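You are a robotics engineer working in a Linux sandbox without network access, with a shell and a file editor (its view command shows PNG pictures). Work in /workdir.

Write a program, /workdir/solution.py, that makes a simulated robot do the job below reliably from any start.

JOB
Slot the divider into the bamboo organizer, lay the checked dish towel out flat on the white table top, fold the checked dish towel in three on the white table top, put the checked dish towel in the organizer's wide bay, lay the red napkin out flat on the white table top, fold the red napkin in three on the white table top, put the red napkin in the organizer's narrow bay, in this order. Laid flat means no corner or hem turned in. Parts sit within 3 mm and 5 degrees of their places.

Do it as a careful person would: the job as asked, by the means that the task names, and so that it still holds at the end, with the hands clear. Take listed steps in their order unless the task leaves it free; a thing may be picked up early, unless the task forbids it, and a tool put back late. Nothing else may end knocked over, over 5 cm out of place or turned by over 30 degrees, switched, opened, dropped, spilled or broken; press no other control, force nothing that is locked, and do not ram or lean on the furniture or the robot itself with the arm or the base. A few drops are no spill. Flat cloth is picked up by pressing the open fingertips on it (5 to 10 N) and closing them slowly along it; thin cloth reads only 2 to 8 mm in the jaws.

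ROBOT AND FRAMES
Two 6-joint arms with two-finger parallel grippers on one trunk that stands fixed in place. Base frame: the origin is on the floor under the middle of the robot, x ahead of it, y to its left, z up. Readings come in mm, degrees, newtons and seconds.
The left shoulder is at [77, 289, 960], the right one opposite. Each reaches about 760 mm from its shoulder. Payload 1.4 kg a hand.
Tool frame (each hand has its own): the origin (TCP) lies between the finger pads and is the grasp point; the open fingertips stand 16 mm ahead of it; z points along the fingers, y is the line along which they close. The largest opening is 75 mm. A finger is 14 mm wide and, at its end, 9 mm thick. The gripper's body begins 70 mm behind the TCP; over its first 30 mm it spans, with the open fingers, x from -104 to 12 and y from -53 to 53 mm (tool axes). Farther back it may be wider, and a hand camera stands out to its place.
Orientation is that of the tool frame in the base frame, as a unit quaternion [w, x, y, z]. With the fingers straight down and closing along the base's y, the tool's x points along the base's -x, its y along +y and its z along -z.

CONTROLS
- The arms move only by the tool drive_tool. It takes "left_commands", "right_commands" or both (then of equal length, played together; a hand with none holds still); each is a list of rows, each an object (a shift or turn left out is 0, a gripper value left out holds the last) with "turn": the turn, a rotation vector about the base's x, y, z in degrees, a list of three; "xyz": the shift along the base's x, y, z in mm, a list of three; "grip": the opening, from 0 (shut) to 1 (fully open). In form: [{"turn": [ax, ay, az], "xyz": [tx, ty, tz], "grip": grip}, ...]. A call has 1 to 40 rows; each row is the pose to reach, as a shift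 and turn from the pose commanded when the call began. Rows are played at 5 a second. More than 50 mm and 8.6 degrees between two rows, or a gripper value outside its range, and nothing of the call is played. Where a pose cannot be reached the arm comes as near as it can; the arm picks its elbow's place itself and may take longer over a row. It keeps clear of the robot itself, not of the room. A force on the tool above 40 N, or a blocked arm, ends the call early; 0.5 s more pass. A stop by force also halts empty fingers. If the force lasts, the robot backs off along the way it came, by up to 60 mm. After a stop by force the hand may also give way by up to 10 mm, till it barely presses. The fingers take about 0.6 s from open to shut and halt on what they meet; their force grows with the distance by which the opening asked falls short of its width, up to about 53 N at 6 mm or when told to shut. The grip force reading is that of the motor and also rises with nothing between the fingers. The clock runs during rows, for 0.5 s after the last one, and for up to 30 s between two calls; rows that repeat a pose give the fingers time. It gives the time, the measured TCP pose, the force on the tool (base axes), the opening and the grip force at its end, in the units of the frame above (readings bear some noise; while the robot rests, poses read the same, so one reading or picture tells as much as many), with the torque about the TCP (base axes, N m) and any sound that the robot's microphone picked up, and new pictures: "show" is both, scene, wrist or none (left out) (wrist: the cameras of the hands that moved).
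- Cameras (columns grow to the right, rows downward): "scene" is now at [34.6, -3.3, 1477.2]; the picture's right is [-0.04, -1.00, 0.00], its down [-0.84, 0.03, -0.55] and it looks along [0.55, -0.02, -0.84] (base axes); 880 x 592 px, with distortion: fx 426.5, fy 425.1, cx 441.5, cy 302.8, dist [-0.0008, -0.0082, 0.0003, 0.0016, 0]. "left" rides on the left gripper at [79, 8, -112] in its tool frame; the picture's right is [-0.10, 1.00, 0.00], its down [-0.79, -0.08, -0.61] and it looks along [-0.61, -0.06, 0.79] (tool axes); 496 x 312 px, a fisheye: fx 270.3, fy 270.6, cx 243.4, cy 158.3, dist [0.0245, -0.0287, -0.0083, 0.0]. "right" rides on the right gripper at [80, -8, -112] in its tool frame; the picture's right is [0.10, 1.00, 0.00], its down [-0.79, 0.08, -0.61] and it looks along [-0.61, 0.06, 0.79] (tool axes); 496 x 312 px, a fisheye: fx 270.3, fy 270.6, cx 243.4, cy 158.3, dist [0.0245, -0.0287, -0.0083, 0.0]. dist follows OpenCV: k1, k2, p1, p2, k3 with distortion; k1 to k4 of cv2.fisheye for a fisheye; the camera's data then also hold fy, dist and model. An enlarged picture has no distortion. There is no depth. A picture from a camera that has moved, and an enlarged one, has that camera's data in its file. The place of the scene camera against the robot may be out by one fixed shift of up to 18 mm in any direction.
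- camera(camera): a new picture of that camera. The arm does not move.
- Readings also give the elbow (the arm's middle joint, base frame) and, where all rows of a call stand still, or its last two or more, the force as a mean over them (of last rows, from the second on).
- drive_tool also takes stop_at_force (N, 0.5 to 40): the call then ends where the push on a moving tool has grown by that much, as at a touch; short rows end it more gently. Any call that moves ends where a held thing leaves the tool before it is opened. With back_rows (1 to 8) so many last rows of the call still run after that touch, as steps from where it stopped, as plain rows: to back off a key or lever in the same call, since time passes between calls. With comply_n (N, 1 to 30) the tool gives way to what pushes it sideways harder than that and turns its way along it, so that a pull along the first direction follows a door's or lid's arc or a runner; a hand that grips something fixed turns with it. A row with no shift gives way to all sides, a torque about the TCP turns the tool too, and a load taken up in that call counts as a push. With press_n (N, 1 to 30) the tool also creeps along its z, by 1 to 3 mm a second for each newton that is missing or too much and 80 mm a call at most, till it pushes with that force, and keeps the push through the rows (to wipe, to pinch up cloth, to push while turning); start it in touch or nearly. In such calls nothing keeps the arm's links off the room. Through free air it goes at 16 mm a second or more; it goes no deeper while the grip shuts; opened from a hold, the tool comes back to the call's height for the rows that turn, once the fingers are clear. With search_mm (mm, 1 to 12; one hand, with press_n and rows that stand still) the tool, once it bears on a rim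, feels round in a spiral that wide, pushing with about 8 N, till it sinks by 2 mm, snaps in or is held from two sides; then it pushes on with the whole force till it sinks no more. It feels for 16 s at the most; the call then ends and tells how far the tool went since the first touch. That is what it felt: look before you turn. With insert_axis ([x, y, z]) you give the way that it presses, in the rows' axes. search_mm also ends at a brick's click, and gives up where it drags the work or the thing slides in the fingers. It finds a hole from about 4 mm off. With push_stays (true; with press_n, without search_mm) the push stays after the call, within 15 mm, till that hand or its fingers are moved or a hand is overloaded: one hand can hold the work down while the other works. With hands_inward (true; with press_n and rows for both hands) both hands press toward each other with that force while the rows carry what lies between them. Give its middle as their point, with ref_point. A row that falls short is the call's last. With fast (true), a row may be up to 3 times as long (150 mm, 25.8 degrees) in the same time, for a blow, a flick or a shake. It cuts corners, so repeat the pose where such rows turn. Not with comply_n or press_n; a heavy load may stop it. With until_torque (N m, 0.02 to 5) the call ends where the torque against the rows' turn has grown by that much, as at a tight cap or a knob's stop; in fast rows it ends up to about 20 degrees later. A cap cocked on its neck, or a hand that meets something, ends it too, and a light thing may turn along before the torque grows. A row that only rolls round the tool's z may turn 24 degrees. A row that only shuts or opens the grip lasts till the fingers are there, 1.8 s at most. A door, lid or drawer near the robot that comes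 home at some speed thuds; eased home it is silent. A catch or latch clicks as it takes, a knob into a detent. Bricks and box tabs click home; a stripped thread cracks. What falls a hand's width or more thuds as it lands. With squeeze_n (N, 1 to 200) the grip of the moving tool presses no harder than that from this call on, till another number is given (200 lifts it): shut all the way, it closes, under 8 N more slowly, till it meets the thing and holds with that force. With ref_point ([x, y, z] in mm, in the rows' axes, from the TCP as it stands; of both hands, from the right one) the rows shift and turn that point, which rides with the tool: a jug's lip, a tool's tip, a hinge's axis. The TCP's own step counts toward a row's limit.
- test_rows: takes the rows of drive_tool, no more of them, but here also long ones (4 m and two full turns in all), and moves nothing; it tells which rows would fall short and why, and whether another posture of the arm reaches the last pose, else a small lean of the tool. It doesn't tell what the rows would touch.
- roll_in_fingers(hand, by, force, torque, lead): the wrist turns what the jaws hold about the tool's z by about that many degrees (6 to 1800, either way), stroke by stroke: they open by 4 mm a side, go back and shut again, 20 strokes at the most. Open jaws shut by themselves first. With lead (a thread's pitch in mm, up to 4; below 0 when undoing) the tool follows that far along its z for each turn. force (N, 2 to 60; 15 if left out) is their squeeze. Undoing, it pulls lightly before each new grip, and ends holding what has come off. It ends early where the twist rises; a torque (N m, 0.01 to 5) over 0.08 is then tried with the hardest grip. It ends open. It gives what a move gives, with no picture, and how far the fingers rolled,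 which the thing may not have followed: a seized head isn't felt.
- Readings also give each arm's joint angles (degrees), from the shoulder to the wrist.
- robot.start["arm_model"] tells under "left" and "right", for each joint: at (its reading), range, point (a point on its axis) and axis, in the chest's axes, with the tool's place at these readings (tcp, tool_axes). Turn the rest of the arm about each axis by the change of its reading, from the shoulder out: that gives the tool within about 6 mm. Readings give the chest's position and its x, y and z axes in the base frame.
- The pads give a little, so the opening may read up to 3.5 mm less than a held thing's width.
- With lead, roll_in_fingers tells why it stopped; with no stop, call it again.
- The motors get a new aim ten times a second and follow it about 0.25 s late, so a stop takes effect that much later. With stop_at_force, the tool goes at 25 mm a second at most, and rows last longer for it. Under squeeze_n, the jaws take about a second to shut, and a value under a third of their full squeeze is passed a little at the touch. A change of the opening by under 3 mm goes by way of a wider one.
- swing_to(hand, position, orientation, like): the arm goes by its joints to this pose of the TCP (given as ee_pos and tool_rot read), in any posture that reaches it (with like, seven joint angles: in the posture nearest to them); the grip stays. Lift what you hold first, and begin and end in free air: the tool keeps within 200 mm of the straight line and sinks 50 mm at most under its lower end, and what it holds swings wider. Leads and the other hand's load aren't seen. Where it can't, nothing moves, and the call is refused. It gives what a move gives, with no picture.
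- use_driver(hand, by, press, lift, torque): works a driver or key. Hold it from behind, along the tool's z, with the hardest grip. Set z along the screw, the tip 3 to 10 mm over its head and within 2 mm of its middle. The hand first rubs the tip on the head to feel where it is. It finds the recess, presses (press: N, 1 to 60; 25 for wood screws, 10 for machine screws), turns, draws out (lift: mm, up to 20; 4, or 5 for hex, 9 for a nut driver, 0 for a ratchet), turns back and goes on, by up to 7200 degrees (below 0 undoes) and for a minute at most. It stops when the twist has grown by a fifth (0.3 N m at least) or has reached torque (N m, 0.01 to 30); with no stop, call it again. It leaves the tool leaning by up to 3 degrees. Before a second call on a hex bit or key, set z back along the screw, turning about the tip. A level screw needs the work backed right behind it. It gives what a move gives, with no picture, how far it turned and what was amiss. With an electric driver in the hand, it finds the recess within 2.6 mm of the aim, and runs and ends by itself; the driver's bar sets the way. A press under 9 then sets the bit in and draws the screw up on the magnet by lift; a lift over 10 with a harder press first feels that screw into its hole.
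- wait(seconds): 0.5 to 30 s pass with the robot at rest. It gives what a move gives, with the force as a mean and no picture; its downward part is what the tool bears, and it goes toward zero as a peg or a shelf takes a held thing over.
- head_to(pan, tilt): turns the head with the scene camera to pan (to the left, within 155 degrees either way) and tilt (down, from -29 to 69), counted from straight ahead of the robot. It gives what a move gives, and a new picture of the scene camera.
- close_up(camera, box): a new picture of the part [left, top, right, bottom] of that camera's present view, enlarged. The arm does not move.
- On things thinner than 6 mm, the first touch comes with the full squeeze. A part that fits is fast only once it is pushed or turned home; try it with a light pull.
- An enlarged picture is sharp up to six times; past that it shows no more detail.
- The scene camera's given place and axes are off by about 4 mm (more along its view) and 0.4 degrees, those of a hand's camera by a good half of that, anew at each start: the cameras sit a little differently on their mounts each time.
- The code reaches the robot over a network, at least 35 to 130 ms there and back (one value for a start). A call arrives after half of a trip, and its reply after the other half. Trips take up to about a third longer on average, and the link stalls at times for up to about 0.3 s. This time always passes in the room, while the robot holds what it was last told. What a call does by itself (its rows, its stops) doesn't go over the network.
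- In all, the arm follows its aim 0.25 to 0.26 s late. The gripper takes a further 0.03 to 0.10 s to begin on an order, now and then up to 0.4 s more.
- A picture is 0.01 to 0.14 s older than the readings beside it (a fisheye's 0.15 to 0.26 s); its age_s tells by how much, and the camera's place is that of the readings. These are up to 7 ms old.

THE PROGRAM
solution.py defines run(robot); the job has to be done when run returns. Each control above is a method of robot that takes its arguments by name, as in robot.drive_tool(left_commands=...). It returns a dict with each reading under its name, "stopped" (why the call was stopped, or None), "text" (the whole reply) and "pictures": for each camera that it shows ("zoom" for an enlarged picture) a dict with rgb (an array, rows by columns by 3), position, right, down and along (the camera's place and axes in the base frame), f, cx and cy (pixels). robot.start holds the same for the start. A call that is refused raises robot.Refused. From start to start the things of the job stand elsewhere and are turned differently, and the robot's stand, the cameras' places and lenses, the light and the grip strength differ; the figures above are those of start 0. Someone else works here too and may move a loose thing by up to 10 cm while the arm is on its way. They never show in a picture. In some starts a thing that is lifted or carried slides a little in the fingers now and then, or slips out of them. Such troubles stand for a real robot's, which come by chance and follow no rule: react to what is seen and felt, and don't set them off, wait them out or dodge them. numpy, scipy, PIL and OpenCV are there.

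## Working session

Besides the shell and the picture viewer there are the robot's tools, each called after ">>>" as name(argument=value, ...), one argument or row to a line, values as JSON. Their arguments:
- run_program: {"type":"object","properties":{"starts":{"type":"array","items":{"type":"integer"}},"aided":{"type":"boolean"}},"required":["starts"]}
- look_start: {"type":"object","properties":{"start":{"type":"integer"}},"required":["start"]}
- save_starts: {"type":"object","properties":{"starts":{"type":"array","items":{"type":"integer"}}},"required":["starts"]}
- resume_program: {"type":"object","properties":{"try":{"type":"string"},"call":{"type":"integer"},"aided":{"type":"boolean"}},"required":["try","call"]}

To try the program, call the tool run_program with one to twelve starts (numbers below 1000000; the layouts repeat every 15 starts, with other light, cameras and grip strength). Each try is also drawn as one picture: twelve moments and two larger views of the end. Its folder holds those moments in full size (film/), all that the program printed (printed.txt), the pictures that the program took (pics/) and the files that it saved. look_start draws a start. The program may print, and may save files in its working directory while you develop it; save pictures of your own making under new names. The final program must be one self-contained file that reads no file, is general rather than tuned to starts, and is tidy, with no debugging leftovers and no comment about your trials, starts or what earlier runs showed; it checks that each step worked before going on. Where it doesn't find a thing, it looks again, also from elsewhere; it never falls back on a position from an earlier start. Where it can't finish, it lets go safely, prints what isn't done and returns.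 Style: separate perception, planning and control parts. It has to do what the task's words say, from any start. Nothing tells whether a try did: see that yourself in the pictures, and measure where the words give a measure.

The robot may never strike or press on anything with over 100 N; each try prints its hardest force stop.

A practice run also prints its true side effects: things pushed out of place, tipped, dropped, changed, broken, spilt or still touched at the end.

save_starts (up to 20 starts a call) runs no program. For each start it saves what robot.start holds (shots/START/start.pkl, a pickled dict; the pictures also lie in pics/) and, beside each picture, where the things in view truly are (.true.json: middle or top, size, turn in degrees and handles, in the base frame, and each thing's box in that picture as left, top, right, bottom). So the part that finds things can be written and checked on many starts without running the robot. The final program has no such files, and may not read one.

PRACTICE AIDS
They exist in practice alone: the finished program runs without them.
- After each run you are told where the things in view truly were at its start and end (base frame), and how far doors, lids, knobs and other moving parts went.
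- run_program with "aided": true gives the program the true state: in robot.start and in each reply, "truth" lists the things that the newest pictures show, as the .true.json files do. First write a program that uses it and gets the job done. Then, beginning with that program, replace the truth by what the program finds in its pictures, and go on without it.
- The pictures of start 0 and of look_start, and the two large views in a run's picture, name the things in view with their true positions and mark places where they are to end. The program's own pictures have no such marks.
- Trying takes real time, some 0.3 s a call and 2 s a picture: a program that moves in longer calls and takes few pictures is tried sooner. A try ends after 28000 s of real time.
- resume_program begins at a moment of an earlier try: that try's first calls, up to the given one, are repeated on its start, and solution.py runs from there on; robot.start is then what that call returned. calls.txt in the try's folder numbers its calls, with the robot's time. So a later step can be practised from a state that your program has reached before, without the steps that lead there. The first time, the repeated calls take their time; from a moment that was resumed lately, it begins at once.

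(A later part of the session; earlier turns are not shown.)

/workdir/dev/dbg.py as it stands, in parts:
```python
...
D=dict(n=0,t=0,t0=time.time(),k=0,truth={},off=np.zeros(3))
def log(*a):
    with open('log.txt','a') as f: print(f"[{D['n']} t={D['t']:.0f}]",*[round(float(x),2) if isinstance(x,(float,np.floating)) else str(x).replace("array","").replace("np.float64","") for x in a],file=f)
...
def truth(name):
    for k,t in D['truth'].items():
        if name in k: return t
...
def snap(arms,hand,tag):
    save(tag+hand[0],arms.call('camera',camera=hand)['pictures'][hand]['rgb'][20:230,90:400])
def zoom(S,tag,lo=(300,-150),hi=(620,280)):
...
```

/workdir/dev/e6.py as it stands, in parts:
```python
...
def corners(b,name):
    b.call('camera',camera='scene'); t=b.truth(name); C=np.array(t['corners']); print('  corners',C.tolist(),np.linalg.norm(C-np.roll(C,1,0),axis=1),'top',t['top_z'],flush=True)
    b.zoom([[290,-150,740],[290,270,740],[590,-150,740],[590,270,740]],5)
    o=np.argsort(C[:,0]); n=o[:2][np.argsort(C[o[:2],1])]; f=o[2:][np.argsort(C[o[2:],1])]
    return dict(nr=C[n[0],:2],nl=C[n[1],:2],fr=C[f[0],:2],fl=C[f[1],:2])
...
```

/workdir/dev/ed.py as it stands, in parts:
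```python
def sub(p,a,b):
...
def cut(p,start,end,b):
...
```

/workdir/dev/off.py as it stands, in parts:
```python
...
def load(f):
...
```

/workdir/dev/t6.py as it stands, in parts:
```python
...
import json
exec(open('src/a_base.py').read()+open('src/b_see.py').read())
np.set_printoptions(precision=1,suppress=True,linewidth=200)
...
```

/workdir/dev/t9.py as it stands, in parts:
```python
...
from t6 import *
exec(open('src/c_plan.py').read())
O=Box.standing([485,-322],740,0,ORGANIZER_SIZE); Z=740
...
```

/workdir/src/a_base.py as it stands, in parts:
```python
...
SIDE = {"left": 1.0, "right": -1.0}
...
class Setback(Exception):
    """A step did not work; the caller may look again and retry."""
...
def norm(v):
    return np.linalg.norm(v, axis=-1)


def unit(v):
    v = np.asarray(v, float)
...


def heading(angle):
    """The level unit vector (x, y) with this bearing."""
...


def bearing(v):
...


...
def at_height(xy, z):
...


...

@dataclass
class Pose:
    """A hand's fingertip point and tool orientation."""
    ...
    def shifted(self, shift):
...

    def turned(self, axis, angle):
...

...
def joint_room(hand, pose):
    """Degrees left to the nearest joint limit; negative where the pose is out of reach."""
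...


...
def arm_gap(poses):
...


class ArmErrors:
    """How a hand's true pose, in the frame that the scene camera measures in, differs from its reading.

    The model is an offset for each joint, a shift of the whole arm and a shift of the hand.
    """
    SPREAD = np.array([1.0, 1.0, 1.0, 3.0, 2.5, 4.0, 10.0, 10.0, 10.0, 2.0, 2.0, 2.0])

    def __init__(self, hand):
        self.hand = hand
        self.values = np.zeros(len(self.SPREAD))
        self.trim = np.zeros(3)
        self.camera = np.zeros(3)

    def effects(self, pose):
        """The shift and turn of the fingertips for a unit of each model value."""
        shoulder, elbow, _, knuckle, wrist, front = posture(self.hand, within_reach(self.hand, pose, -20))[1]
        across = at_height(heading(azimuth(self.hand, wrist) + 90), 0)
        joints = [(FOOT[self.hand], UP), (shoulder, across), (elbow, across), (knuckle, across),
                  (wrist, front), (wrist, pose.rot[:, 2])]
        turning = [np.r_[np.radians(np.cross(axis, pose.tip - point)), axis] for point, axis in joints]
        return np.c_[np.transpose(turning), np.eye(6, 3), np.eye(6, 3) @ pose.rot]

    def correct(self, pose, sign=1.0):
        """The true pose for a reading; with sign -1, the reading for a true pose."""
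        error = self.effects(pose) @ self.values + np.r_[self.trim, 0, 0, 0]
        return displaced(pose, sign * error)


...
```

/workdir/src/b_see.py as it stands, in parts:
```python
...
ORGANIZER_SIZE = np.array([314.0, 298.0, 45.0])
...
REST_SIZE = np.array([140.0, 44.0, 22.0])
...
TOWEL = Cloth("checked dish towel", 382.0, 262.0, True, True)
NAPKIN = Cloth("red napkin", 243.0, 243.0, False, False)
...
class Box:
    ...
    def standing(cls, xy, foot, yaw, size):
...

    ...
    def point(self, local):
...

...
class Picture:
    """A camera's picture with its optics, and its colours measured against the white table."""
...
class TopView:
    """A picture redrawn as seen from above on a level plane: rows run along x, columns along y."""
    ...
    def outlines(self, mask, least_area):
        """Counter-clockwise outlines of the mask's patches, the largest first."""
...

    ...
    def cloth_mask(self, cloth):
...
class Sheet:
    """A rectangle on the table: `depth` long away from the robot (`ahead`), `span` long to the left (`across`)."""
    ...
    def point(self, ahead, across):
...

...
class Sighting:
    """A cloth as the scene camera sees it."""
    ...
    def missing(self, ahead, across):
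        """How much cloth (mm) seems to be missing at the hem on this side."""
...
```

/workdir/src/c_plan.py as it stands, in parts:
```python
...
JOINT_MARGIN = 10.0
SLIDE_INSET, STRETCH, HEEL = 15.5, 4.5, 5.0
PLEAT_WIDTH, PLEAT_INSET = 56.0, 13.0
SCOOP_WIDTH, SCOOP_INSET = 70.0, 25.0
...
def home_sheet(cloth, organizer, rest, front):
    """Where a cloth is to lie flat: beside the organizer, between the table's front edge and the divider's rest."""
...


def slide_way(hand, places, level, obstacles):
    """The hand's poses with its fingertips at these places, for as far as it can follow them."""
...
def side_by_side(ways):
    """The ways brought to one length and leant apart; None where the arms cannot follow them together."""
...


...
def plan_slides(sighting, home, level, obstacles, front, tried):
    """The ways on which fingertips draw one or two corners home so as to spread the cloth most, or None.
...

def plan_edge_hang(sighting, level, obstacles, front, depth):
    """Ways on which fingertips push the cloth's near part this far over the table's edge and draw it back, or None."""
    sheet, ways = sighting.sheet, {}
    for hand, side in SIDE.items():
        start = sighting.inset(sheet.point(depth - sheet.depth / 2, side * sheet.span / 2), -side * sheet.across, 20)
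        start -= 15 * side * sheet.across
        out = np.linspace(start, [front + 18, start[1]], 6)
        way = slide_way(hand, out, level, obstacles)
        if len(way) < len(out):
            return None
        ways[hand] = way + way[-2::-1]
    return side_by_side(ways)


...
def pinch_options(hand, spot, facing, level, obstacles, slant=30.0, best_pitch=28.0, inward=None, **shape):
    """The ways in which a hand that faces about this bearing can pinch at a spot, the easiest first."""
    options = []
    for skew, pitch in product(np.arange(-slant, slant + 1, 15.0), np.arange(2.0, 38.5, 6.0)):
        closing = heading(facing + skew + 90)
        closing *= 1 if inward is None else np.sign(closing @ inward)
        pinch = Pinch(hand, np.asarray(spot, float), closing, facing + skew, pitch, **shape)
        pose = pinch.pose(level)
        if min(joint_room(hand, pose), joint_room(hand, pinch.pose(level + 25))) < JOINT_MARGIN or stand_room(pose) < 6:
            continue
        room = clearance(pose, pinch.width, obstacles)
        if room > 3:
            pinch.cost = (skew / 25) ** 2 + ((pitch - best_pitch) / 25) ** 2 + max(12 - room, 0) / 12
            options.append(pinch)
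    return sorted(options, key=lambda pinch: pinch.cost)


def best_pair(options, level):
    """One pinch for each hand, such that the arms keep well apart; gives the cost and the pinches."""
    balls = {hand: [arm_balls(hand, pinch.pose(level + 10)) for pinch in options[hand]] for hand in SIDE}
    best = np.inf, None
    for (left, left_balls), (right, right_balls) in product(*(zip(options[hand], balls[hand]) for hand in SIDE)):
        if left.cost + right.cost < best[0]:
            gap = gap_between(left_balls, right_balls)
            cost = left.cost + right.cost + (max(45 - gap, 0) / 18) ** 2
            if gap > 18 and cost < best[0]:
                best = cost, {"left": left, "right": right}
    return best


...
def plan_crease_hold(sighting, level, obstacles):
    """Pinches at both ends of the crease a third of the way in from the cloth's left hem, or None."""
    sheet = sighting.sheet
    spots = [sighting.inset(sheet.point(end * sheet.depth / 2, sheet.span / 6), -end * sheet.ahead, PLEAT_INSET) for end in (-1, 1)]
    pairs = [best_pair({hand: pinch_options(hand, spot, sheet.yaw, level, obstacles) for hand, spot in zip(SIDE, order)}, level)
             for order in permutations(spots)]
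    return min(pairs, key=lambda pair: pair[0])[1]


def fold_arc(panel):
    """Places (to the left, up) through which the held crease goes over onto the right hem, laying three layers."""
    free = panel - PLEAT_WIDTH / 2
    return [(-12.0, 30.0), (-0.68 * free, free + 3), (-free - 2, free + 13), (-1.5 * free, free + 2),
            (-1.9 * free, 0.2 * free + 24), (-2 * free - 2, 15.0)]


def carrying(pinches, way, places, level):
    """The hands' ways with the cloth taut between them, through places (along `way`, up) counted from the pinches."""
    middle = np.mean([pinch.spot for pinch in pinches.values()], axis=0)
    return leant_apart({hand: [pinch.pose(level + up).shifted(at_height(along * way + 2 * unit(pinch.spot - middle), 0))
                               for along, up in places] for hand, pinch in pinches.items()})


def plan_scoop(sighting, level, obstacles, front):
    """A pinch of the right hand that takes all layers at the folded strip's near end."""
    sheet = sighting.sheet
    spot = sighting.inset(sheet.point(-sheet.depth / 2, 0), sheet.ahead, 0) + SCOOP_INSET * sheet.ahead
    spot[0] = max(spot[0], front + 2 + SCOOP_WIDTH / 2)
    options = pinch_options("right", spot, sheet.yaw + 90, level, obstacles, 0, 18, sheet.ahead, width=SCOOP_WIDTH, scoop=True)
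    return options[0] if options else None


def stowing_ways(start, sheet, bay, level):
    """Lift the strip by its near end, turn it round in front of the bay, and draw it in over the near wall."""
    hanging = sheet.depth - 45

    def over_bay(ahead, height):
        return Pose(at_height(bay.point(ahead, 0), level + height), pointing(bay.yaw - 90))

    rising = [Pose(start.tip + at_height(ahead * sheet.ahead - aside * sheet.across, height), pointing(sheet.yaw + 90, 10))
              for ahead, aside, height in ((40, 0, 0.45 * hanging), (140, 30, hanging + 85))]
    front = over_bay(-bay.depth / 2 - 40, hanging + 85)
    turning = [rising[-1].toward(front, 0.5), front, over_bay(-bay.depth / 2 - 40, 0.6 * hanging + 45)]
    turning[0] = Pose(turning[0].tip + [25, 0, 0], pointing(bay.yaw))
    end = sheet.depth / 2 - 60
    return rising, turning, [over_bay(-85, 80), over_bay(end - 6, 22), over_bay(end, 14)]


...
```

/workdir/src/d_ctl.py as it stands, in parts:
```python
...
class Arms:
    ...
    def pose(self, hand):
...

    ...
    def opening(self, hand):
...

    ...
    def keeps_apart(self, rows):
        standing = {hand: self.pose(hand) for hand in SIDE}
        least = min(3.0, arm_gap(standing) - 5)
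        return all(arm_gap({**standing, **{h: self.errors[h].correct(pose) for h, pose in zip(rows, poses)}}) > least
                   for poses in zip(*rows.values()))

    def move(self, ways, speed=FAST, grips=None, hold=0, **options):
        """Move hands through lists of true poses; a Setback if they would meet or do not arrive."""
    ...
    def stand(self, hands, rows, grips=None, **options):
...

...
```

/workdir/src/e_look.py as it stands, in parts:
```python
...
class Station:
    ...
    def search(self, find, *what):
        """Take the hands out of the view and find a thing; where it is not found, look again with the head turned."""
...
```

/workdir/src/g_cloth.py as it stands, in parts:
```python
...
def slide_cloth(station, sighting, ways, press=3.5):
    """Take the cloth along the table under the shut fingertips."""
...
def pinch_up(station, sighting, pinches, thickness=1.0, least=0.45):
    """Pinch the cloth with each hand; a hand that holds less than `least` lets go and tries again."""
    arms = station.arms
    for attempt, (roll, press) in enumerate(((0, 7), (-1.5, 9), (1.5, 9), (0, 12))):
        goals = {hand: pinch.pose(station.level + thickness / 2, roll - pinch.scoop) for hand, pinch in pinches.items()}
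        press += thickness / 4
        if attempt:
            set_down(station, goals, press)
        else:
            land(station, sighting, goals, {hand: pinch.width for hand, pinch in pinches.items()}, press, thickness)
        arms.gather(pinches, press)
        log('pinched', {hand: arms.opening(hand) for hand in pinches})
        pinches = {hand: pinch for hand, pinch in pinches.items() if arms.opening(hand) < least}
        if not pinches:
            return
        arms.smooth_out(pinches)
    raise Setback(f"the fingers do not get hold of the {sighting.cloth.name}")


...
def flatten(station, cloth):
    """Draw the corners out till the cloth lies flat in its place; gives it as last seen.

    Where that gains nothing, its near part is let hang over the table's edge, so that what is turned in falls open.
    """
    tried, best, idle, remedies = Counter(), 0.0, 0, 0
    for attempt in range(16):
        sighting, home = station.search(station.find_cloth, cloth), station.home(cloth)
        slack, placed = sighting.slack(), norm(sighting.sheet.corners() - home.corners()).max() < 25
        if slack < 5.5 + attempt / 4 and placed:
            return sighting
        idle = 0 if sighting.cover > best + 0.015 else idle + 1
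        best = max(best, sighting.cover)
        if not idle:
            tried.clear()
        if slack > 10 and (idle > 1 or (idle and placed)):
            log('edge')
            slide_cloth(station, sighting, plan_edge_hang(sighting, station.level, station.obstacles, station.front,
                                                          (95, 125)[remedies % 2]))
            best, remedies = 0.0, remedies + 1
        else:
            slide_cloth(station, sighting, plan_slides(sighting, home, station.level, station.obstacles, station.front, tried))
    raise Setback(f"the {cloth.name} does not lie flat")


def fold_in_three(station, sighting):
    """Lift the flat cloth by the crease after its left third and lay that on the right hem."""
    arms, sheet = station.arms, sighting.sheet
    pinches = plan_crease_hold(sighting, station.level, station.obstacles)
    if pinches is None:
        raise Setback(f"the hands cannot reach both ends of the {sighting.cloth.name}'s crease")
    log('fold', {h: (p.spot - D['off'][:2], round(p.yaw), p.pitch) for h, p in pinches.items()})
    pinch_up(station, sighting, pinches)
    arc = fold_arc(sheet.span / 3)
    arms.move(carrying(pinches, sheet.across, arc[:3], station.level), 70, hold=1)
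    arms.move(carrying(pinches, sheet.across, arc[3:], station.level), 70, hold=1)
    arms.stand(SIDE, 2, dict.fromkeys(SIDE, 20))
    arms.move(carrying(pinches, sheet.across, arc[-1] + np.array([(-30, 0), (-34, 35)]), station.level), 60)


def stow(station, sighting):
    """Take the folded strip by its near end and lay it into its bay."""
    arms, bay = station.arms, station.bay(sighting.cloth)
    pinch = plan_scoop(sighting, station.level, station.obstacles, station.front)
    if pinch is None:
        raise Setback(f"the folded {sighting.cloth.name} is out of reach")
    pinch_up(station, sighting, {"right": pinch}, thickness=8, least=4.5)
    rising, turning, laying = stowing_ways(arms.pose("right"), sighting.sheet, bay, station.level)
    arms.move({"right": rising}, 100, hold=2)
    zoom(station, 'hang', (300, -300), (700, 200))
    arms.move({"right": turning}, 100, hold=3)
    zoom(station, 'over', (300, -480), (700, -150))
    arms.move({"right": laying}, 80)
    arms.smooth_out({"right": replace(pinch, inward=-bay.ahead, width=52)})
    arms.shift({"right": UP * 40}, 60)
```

View /workdir/dev/s.png

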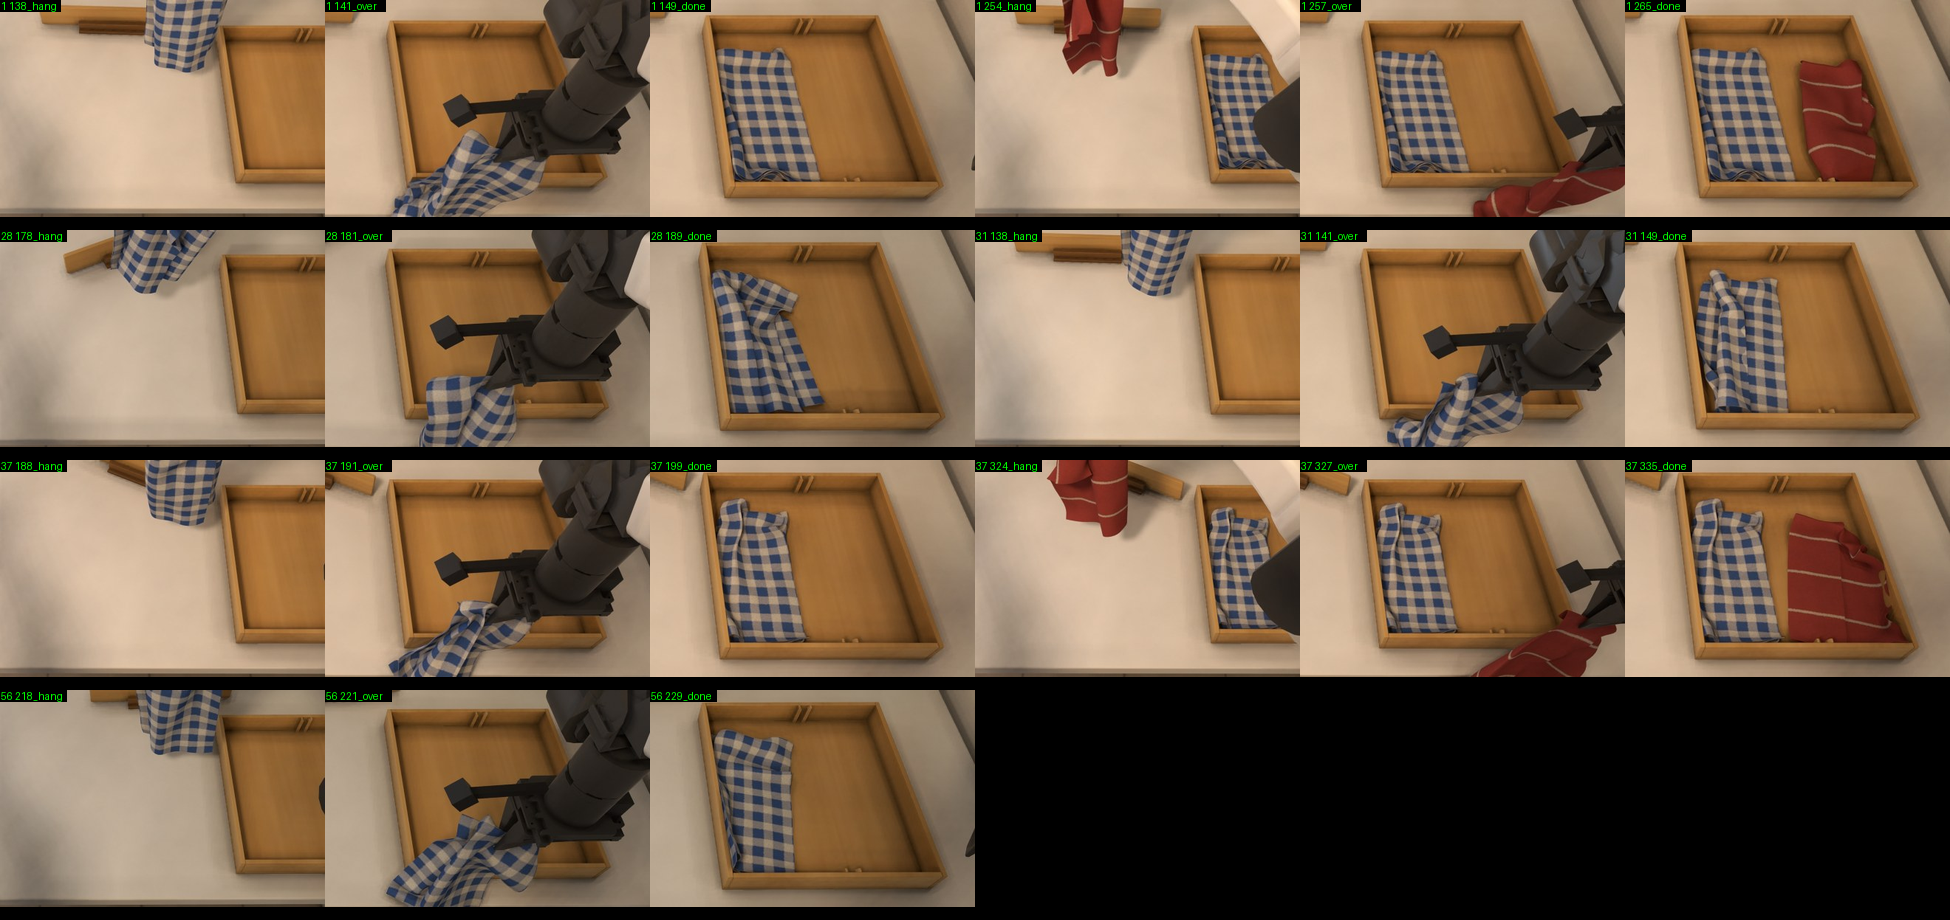

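```bash
cd /workdir && cat dev/ed.py && cat > /tmp/e.py <<'EOF'
exec(open('dev/ed.py').read())
sub('src/a_base.py','[1.0, 1.0, 1.0, 3.0, 2.5, 4.0, 10.0, 10.0, 10.0, 2.0, 2.0, 2.0]','[0.5, 0.15, 0.15, 3.0, 2.5, 4.0, 10.0, 10.0, 10.0, 0.4, 0.4, 0.4]')
cut('src/c_plan.py','def plan_edge_hang','@dataclass\nclass Pinch','''def plan_edge_hang(sighting, home, level, obstacles, front, depth, skew):
    """Ways on which fingertips push the cloth this far over the table's edge and draw it home, or None.

    A positive skew turns the cloth so that its left hem goes over the edge as well.
    """
    sheet = sighting.sheet
    ahead, across = depth - sheet.depth / 2, sheet.span / 2 - 45
    starts = [sighting.inset(sheet.point(ahead, side * across), -side * sheet.across, 20) for side in SIDE.values()]
    middle, half = np.mean(starts, axis=0), (starts[0] - starts[1]) / 2
    out = [front + 18 + norm(half) * abs(np.sin(np.radians(skew))), middle[1]]
    back = home.point(ahead, 0) + [8, 0]
    middles = np.vstack([np.linspace(middle, out, 6), np.linspace(out, back, 6)[1:]])
    angles = np.r_[np.linspace(bearing(half), 90 + skew, 6), np.linspace(90 + skew, 90, 6)[1:]]
    ways = {hand: slide_way(hand, middles + side * norm(half) * heading(angles).T, level, obstacles) for hand, side in SIDE.items()}
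    return side_by_side(ways) if all(len(way) == len(middles) for way in ways.values()) else None


''')
sub('src/c_plan.py','''            cost = left.cost + right.cost + (max(45 - gap, 0) / 18) ** 2
            if gap > 18 and cost < best[0]:''','''            cost = left.cost + right.cost + (max(28 - gap, 0) / 15) ** 2
            if gap > 16 and cost < best[0]:''')
sub('src/c_plan.py','(skew / 25) ** 2','(skew / 15) ** 2')
sub('src/c_plan.py','''    spots = [sighting.inset(sheet.point(end * sheet.depth / 2, sheet.span / 6), -end * sheet.ahead, PLEAT_INSET) for end in (-1, 1)]
''','''    spots = [sighting.inset(sheet.point(end * sheet.depth / 2, sheet.span / 6), -end * sheet.ahead, PLEAT_INSET) + 3 * sheet.ahead
             for end in (-1, 1)]
''')
cut('src/c_plan.py','def fold_arc','def plan_scoop','''def fold_arc(panel):
    """Places (to the left, up, lean) through which the held crease rises, and those on which it goes over onto the right hem.

    The rise draws the right hem some way after it, which keeps the end of the arc within reach.
    """
    free = panel - PLEAT_WIDTH / 2
    drawn = 0.58 * free
    rise = [(0.0, 30.0, 0.0), (0.0, free + 13, 0.0)]
    over = [(drawn - free - 2, free + 13, 5.0), (drawn - 1.5 * free, free + 2, 15.0),
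            (drawn - 1.9 * free, 0.2 * free + 24, 25.0), (drawn - 2 * free - 2, 13.0, FOLD_LEAN)]
    return rise, over


def carrying(pinches, sheet, places, level):
    """The hands' ways with the cloth taut between them, through places counted from the pinches.

    The hands lean to the right by up to the given angle, as far as their reach and the other arm allow.
    """
    middle = np.mean([pinch.spot for pinch in pinches.values()], axis=0)
    ways = {hand: [] for hand in pinches}
    for aside, up, most in places:
        poses = {hand: pinch.pose(level + up).shifted(at_height(aside * sheet.across + 2 * unit(pinch.spot - middle), 0))
                 for hand, pinch in pinches.items()}
        for hand in ("right", "left"):
            choice = [poses[hand].turned(at_height(sheet.ahead, 0), lean) for lean in np.arange(most, -30.0, -3.0)]
            poses[hand] = next((pose for pose in choice if joint_room(hand, pose) > JOINT_MARGIN
                                and (hand == "right" or arm_gap({**poses, hand: pose}) > 22)), poses[hand])
            ways[hand].append(poses[hand])
    return ways


''')
sub('src/c_plan.py','PLEAT_WIDTH, PLEAT_INSET = 56.0, 13.0','PLEAT_WIDTH, PLEAT_INSET, FOLD_LEAN = 56.0, 13.0, 28.0')
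sub('src/c_plan.py','    end = sheet.depth / 2 - 60\n','    end = sheet.depth / 2 - 45\n')
sub('src/d_ctl.py','least = min(3.0, arm_gap(standing) - 5)','least = min(10.0, arm_gap(standing) - 5)')
sub('src/g_cloth.py','roll - pinch.scoop)','roll - 3.5 * pinch.scoop)')
sub('src/g_cloth.py',"""        log('pinched', {hand: arms.opening(hand) for hand in pinches})
""","""        log('pinched', {hand: arms.opening(hand) for hand in pinches}); [snap(arms, hand, 'pin') for hand in pinches]
""")
cut('src/g_cloth.py','    tried, best, idle, remedies','def fold_in_three','''    tried, best, hangs, hung = Counter(), 0.0, 0, True
    for attempt in range(16):
        sighting, home = station.search(station.find_cloth, cloth), station.home(cloth)
        slack, placed = sighting.slack(), norm(sighting.sheet.corners() - home.corners()).max() < 20
        if slack < 5.5 + attempt / 4 and placed:
            return sighting
        gained, best = sighting.cover > best + 0.015, max(best, sighting.cover)
        if gained:
            tried.clear()
        squared = slack < 70 and abs(sighting.sheet.yaw) < 8
        if slack > 12 and (squared or not (gained or hung)):
            side = max((1, -1), key=lambda side: sighting.missing(0, side))
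            skew = 28 * side * (cloth.width - sighting.sheet.depth < 8)
            log('edge', skew, [round(sighting.missing(*side)) for side in ((-1, 0), (1, 0), (0, 1), (0, -1))])
            ways = plan_edge_hang(sighting, home, station.level, station.obstacles, station.front,
                                  (125 if skew else 95) + 25 * (hangs % 2), skew)
            best, hangs, hung = 0.0, hangs + 1, True
        else:
            ways, hung = plan_slides(sighting, home, station.level, station.obstacles, station.front, tried), False
        slide_cloth(station, sighting, ways)
    raise Setback(f"the {cloth.name} does not lie flat")


''')
cut('src/g_cloth.py','    arc = fold_arc(sheet.span / 3)','def stow','''    rise, over = fold_arc(sheet.span / 3)
    arms.move(carrying(pinches, sheet, rise, station.level), 70, hold=1)
    snap(arms, 'right', 'top'); log('top', np.array(truth(sighting.cloth.name)['corners']).astype(int).tolist())
    arms.move(carrying(pinches, sheet, over, station.level), 70, hold=1)
    [snap(arms, hand, 'end') for hand in SIDE]; log('end', {h: (arms.pose(h).tip - D['off'], round(np.degrees(np.arcsin(arms.pose(h).rot[2, 1])))) for h in SIDE})
    arms.stand(SIDE, 2, dict.fromkeys(SIDE, 20))
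    [snap(arms, hand, 'open') for hand in SIDE]
    arms.move(carrying(pinches, sheet, over[-1] + np.array([(-30, 0, 0), (-34, 35, 0)]), station.level), 60)


''')
sub('src/g_cloth.py','''    arms.move({"right": rising}, 100, hold=2)
''','''    arms.move({"right": rising}, 100, hold=2)
    arms.errors["right"].trim[:] = 0
''')
sub('src/g_cloth.py','least=4.5','least=3.4')
sub('src/g_cloth.py','width=52','width=40')
sub('dev/dbg.py',"['rgb'][20:230,90:400])","['rgb'][:230,40:450][::-1,::-1])")
EOF
python3 /tmp/e.py && cat > dev/t45.py <<'EOF'
exec(open('dev/off.py').read())
def pic_of(d): return Picture({**d,'rgb':cv2.imdecode(d['png'],1)})
for s in (1,3,7,26,28,48):
    R=pickle.load(open(f'runs/040_start{s}/rec.pkl','rb')); r=[r for r in R['rec'] if r['kind']=='zoom' and r['tag']=='ref'][0]; o=R['off']
    p=pic_of(r['data']); c=np.array(r['truth']['checked dish towel']['corners'])+o; v=TopView(p,c.min(0)-35,c.max(0)+35,R['level']+1); S=Sighting(TOWEL,v,v.outlines(v.cloth_mask(TOWEL),1500)[0])
    org=Box.standing(np.array([485,-322])+o[:2],R['level'],0,ORGANIZER_SIZE); rest=Box.standing(np.array([660,0])+o[:2],R['level'],90,REST_SIZE); home=home_sheet(TOWEL,org,rest,295+o[0])
    W=plan_edge_hang(S,home,R['level'],[org,rest],295+o[0],125,28)
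    print(s,[round(S.missing(*k)) for k in ((-1,0),(1,0),(0,1),(0,-1))],W and {h:[w[i].tip[:2]-o[:2] for i in (0,5,10)] for h,w in W.items()})
class Fake:
    def __init__(s,cloth,c): s.sheet=Sheet(np.array(c,float),0,cloth.width,cloth.length)
    def inset(s,p,d,k): return p+d*k
for cloth,c in ((TOWEL,(451,59)),(TOWEL,(438,59)),(NAPKIN,(441,94)),(NAPKIN,(430,94))):
    F=Fake(cloth,c); P=plan_crease_hold(F,740,[]); print({h:(p.spot,p.yaw,p.pitch) for h,p in P.items()})
    a,b=fold_arc(cloth.length/3); W=carrying(P,F.sheet,a+b+list(b[-1]+np.array([(-30,0,0),(-34,35,0)])),740)
    print('  ',[(int(l.tip[1]),round(np.degrees(np.arcsin(l.rot[2,1]))),round(np.degrees(np.arcsin(r.rot[2,1]))),int(arm_gap({'left':l,'right':r}))) for l,r in zip(W['left'],W['right'])])
EOF
python3 dev/t45.py
```

```text
def sub(p,a,b):
    p='/workdir/src/'+p; s=open(p).read(); assert s.count(a)==1,(p,a,s.count(a)); open(p,'w').write(s.replace(a,b))
def cut(p,start,end,b):
    p='/workdir/src/'+p; s=open(p).read(); i=s.index(start); j=s.index(end,i) if end else len(s); open(p,'w').write(s[:i]+b+s[j:])Traceback (most recent call last):
  File "/tmp/e.py", line 2, in <module>
    sub('src/a_base.py','[1.0, 1.0, 1.0, 3.0, 2.5, 4.0, 10.0, 10.0, 10.0, 2.0, 2.0, 2.0]','[0.5, 0.15, 0.15, 3.0, 2.5, 4.0, 10.0, 10.0, 10.0, 0.4, 0.4, 0.4]')
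    ~~~^^^^^^^^^^^^^^^^^^^^^^^^^^^^^^^^^^^^^^^^^^^^^^^^^^^^^^^^^^^^^^^^^^^^^^^^^^^^^^^^^^^^^^^^^^^^^^^^^^^^^^^^^^^^^^^^^^^^^^^^^^^^^^^^^^^^^^^^^^^^^^^^^^^^^^^
  File "<string>", line 2, in sub
FileNotFoundError: [Errno 2] No such file or directory: '/workdir/src/src/a_base.py'
python3.13: can't open file '/workdir/dev/t45.py': [Errno 2] No such file or directory
```

```bash
cd /workdir && wc -l src/*.py dev/*.py | tail -80 && cat dev/mk.sh && cat dev/ed.py && ls /tmp/e.py && wc /tmp/e.py
```

```text
    13 dev/an3.py
    63 dev/cal.py
    39 dev/cal2.py
    37 dev/cal3.py
    26 dev/cal4.py
    12 dev/cal5.py
    25 dev/cal6.py
     4 dev/cal7.py
    18 dev/cl.py
    84 dev/ctl.py
    82 dev/dbg.py
    30 dev/divreach.py
    32 dev/e1.py
    26 dev/e2.py
    23 dev/e3.py
    37 dev/e4.py
    29 dev/e5.py
    79 dev/e6.py
    23 dev/e7.py
     4 dev/ed.py
    13 dev/hp.py
    36 dev/kin.py
   112 dev/lib.py
    24 dev/off.py
     6 dev/pl.py
    16 dev/sh.py
    10 dev/sheet.py
    11 dev/t1.py
    10 dev/t10.py
    23 dev/t11.py
    15 dev/t12.py
    18 dev/t13.py
    11 dev/t14.py
    20 dev/t2.py
     7 dev/t20.py
    10 dev/t21.py
    14 dev/t22.py
    14 dev/t3.py
     7 dev/t30.py
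     7 dev/t31.py
    17 dev/t32.py
     7 dev/t33.py
     8 dev/t34.py
     8 dev/t35.py
    16 dev/t36.py
    34 dev/t37.py
     5 dev/t38.py
     7 dev/t39.py
    24 dev/t4.py
    18 dev/t40.py
    34 dev/t41.py
    41 dev/t42.py
    14 dev/t43.py
    10 dev/t44.py
    11 dev/t5.py
    27 dev/t6.py
    18 dev/t7.py
    22 dev/t8.py
    15 dev/t9.py
    70 dev/x1.py
    30 dev/x10.py
    27 dev/x11.py
    72 dev/x12.py
   127 dev/x2.py
   122 dev/x3.py
    34 dev/x4.py
    15 dev/x5.py
    74 dev/x6.py
    86 dev/x7.py
    14 dev/x8.py
    10 dev/x9.py
     4 dev/y1.py
     6 dev/y2.py
    12 dev/y3.py
    38 dev/y4.py
    44 dev/y5.py
     8 dev/y6.py
    36 dev/y7.py
    13 dev/zc.py
  3887 total
#!/bin/bash
# solution.py = src parts + the given dev files
cd /workdir; cat src/[a-z]_*.py > solution.py; for f in "$@"; do cat dev/$f >> solution.py; done; python3 -m py_compile solution.py && date
def sub(p,a,b):
    p='/workdir/src/'+p; s=open(p).read(); assert s.count(a)==1,(p,a,s.count(a)); open(p,'w').write(s.replace(a,b))
def cut(p,start,end,b):
    p='/workdir/src/'+p; s=open(p).read(); i=s.index(start); j=s.index(end,i) if end else len(s); open(p,'w').write(s[:i]+b+s[j:])
/tmp/e.py
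 109  837 6747 /tmp/e.py
```

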